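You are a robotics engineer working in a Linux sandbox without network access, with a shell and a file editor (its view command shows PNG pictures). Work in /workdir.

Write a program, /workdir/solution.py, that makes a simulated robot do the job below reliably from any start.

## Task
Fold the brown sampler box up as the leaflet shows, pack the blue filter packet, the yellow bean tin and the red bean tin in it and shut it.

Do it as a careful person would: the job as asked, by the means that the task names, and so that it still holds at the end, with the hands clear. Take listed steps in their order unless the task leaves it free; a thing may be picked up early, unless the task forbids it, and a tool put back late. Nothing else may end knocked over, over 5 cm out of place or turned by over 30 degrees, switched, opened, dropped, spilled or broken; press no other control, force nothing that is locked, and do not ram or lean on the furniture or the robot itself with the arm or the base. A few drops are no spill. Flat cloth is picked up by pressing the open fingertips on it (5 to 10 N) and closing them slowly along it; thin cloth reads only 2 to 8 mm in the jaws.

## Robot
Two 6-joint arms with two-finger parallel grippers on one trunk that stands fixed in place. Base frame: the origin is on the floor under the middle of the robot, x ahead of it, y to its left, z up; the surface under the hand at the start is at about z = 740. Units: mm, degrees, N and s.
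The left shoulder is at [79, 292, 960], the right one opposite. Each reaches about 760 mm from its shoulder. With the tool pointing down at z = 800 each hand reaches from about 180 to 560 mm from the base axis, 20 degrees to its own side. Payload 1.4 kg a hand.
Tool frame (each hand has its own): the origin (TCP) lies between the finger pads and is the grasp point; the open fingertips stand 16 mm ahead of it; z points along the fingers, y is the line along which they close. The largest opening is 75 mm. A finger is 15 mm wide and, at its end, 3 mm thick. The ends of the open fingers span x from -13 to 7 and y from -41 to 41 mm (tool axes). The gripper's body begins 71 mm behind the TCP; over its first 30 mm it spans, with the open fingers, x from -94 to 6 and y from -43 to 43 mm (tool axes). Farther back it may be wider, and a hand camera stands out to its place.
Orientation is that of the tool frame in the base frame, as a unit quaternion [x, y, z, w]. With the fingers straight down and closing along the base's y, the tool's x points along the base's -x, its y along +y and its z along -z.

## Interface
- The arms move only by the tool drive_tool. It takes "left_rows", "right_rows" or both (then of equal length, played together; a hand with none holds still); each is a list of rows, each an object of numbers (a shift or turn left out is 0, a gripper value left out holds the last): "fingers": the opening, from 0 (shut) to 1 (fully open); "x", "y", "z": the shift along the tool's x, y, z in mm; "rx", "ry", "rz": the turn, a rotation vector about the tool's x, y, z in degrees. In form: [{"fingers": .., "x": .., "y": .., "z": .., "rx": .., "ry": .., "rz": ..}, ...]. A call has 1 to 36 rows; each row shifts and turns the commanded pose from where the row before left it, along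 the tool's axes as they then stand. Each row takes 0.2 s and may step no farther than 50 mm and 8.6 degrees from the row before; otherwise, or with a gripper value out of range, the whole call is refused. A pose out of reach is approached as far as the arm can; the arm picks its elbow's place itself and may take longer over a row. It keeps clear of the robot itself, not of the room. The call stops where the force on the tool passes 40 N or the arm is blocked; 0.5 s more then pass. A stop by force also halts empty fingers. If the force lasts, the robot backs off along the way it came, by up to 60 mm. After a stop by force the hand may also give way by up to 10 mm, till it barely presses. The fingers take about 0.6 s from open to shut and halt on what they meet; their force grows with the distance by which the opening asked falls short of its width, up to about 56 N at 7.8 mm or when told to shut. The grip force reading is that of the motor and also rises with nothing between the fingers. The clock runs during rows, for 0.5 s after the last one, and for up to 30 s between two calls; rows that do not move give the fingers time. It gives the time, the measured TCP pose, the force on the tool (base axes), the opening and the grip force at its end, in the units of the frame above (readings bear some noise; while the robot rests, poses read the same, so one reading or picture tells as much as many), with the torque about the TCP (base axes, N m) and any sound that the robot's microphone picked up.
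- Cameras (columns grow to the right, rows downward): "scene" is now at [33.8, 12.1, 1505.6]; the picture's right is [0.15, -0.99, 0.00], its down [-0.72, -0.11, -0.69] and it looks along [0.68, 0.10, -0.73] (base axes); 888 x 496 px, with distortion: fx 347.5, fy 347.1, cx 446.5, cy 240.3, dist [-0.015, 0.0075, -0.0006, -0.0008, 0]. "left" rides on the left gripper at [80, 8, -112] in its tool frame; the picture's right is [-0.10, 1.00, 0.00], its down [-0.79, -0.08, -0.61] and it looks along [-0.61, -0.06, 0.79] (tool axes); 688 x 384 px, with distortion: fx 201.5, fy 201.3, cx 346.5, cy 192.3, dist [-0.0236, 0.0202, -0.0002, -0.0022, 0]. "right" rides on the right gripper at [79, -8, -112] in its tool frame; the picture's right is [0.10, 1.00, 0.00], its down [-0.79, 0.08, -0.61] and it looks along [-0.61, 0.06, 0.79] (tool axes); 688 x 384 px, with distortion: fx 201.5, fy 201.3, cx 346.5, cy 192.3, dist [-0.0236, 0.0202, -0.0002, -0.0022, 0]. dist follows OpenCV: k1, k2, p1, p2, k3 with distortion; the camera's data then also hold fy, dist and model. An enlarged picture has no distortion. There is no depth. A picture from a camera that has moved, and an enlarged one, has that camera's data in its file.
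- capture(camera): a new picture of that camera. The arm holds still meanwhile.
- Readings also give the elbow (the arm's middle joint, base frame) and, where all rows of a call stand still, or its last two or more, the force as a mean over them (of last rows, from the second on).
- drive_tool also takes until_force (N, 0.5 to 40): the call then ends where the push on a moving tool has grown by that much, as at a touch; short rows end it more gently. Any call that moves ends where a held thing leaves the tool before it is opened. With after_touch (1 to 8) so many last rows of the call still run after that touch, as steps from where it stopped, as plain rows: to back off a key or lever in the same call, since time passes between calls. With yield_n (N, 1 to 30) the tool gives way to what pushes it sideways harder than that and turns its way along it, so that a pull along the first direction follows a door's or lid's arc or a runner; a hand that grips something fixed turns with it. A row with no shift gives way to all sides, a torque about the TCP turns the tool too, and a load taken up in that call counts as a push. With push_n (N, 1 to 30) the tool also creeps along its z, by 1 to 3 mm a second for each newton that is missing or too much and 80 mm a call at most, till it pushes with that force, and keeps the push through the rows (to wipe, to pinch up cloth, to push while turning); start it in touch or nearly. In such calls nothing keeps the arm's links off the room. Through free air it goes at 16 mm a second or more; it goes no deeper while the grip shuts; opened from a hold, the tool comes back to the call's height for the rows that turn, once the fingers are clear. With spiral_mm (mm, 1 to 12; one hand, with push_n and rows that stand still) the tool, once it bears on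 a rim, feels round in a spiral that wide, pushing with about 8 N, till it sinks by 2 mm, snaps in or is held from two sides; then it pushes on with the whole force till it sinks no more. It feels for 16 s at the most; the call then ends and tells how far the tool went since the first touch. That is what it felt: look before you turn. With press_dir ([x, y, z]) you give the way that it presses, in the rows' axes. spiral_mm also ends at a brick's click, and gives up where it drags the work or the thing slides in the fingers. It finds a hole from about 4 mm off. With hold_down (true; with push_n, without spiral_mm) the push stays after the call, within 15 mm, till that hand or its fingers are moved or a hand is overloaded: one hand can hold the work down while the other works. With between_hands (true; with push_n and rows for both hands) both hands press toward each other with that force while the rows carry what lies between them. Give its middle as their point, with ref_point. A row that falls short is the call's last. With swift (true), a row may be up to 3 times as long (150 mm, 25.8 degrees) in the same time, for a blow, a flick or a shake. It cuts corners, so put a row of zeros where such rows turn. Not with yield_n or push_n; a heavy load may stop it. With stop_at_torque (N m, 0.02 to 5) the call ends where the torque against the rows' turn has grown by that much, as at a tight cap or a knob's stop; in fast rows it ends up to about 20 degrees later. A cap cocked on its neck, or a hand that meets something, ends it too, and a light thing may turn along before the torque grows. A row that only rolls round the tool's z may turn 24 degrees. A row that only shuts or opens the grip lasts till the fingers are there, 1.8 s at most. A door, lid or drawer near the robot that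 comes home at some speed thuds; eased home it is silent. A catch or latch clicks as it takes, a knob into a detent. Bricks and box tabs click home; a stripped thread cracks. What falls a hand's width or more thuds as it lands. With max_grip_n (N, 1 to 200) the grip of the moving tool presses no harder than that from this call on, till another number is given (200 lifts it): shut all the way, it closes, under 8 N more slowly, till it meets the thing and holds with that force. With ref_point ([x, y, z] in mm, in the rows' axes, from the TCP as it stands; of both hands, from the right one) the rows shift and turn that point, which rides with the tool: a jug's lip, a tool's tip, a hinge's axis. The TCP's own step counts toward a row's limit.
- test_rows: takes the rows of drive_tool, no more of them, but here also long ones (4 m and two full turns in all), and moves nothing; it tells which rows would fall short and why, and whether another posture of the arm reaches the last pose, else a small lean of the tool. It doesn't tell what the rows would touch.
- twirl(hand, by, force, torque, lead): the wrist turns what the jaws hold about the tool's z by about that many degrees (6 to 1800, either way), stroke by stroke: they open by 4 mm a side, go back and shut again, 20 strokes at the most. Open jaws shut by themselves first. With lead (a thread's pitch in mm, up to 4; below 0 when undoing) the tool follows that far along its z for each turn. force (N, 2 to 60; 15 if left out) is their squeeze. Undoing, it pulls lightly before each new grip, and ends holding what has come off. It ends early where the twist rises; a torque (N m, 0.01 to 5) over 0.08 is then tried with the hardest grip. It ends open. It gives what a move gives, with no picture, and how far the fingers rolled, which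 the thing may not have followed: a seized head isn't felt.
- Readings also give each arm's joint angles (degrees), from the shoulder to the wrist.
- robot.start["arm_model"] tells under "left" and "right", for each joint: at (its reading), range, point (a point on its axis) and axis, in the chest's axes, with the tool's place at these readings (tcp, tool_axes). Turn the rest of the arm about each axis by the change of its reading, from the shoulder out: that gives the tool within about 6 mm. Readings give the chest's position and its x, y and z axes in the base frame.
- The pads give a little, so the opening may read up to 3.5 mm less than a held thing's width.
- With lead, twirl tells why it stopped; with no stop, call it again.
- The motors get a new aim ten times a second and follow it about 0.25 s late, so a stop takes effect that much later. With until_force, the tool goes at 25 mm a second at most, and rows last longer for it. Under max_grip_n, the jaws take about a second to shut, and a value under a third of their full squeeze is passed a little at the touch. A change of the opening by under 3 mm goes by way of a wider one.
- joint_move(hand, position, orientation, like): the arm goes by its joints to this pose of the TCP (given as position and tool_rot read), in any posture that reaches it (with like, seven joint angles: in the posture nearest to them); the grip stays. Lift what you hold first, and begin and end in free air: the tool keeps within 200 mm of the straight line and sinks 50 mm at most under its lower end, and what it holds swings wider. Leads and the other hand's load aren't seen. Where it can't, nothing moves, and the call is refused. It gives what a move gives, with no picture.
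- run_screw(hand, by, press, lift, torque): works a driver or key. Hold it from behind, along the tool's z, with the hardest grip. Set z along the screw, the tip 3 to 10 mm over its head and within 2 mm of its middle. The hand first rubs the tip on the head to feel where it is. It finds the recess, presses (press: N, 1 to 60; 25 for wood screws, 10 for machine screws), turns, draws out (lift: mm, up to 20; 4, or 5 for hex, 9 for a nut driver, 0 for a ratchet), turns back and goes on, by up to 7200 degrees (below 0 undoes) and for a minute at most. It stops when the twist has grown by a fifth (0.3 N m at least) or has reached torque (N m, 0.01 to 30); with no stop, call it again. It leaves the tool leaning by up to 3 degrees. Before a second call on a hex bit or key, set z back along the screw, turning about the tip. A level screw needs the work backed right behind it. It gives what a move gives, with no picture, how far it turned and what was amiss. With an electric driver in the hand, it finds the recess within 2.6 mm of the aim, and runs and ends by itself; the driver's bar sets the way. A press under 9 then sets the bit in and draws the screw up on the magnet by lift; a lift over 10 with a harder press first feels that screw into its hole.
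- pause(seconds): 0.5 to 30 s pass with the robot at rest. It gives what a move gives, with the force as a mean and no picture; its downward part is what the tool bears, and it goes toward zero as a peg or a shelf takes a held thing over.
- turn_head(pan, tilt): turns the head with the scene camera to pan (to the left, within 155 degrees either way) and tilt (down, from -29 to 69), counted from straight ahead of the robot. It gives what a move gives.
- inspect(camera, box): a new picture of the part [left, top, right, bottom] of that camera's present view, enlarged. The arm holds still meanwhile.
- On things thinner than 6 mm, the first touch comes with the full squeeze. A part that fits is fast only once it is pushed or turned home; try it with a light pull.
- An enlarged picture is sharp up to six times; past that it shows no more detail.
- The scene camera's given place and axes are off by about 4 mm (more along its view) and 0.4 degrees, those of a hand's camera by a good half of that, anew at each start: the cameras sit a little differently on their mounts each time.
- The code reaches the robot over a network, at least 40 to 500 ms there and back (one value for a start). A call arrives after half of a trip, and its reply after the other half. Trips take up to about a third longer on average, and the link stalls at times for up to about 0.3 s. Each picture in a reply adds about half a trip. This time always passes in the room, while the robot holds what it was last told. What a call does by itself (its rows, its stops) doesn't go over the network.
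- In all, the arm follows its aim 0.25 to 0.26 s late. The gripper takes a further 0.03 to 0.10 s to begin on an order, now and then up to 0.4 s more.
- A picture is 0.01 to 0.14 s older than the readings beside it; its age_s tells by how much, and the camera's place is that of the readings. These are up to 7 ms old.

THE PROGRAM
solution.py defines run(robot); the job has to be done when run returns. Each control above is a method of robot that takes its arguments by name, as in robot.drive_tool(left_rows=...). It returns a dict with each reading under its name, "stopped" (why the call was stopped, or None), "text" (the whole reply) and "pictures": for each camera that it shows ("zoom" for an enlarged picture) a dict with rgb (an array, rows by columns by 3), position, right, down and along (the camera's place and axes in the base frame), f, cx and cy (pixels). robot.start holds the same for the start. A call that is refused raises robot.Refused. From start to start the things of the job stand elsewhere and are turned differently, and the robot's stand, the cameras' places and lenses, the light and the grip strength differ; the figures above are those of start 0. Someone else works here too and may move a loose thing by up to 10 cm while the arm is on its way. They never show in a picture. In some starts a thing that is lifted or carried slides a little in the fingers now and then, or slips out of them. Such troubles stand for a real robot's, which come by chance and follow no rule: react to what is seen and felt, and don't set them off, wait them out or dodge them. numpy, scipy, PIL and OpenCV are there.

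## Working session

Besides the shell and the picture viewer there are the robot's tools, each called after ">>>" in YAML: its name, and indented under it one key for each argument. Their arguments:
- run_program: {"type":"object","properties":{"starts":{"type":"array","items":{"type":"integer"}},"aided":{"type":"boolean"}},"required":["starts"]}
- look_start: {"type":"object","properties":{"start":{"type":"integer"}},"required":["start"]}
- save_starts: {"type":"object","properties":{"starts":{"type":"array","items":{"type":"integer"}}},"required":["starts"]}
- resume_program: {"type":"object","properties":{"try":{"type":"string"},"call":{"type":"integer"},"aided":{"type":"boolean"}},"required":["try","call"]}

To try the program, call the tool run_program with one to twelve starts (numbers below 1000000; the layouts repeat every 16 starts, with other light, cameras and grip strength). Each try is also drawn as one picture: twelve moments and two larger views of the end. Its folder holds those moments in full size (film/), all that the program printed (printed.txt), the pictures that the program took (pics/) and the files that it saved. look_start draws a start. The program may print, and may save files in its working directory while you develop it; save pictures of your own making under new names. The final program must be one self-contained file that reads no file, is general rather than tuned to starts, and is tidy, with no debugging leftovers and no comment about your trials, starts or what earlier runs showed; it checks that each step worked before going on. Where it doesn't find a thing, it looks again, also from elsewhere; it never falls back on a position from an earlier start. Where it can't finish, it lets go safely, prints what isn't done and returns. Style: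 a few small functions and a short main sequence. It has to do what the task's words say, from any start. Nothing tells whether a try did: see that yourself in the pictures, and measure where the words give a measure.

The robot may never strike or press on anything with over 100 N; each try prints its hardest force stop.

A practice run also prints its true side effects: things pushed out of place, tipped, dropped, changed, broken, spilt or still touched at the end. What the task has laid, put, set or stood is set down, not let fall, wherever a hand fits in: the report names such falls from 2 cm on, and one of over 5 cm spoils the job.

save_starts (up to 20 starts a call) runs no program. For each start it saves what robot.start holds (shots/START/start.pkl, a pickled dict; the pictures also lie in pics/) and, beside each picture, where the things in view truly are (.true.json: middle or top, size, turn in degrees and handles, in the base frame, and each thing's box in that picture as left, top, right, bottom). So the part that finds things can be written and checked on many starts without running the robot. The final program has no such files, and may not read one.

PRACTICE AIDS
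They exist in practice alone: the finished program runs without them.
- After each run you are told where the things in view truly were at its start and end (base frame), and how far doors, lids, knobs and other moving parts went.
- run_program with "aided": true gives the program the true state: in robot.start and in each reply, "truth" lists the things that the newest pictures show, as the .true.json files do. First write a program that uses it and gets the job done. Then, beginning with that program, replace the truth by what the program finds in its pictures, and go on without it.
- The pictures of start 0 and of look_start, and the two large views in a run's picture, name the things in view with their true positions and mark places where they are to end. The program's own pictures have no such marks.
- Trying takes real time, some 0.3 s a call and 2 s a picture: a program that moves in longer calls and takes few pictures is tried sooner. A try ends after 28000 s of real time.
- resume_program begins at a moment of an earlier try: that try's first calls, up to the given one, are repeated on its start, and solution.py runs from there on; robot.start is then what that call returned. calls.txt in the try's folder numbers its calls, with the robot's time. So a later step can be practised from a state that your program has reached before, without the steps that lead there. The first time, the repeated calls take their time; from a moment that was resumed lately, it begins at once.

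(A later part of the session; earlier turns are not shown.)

View /workdir/tmp/a.png

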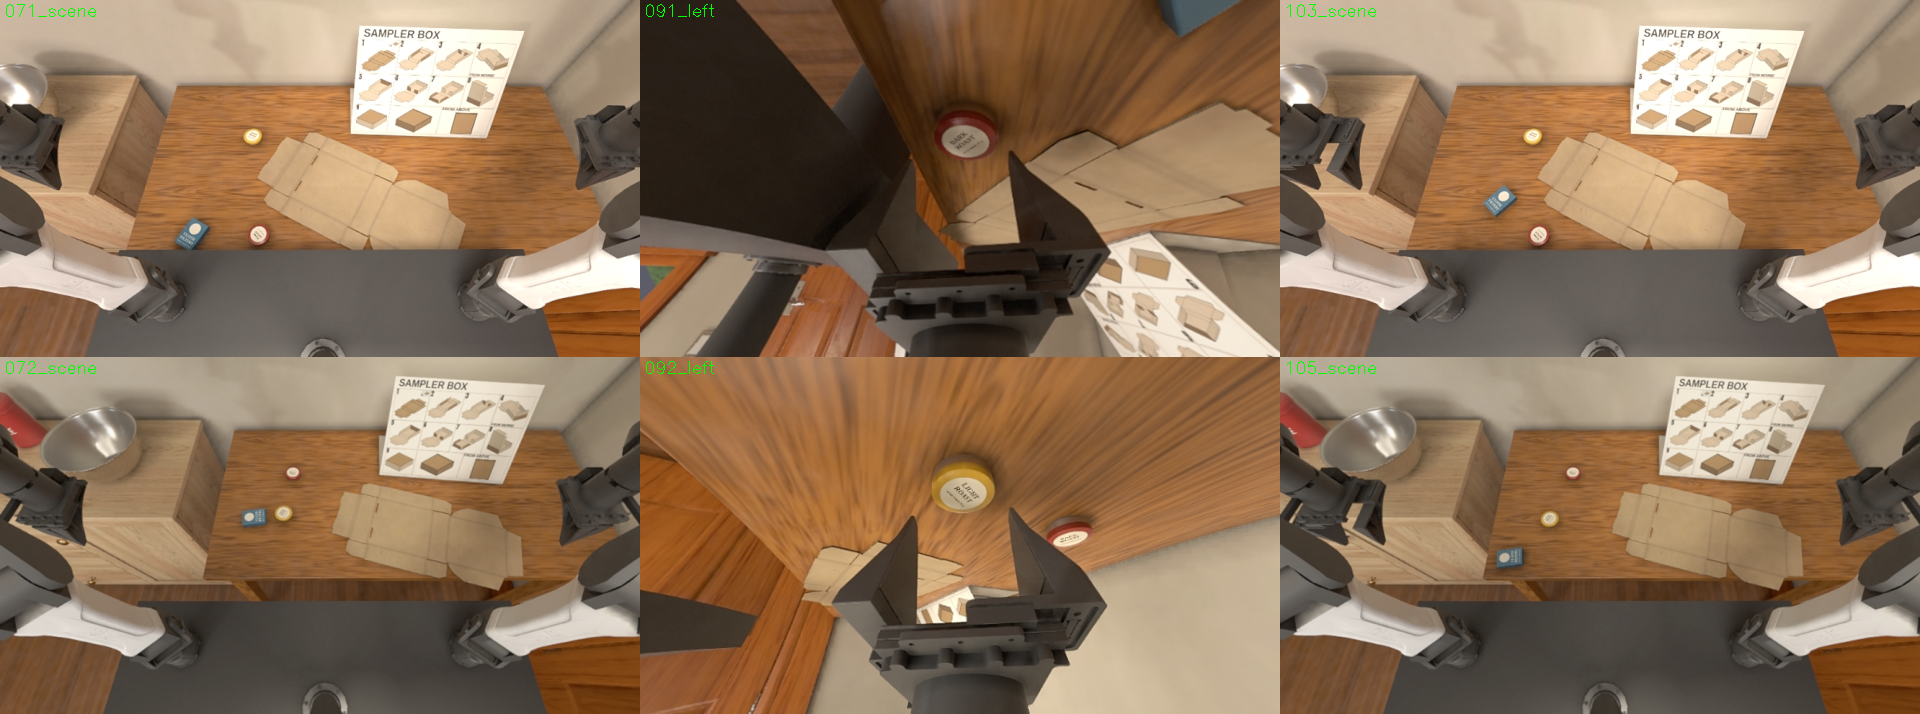

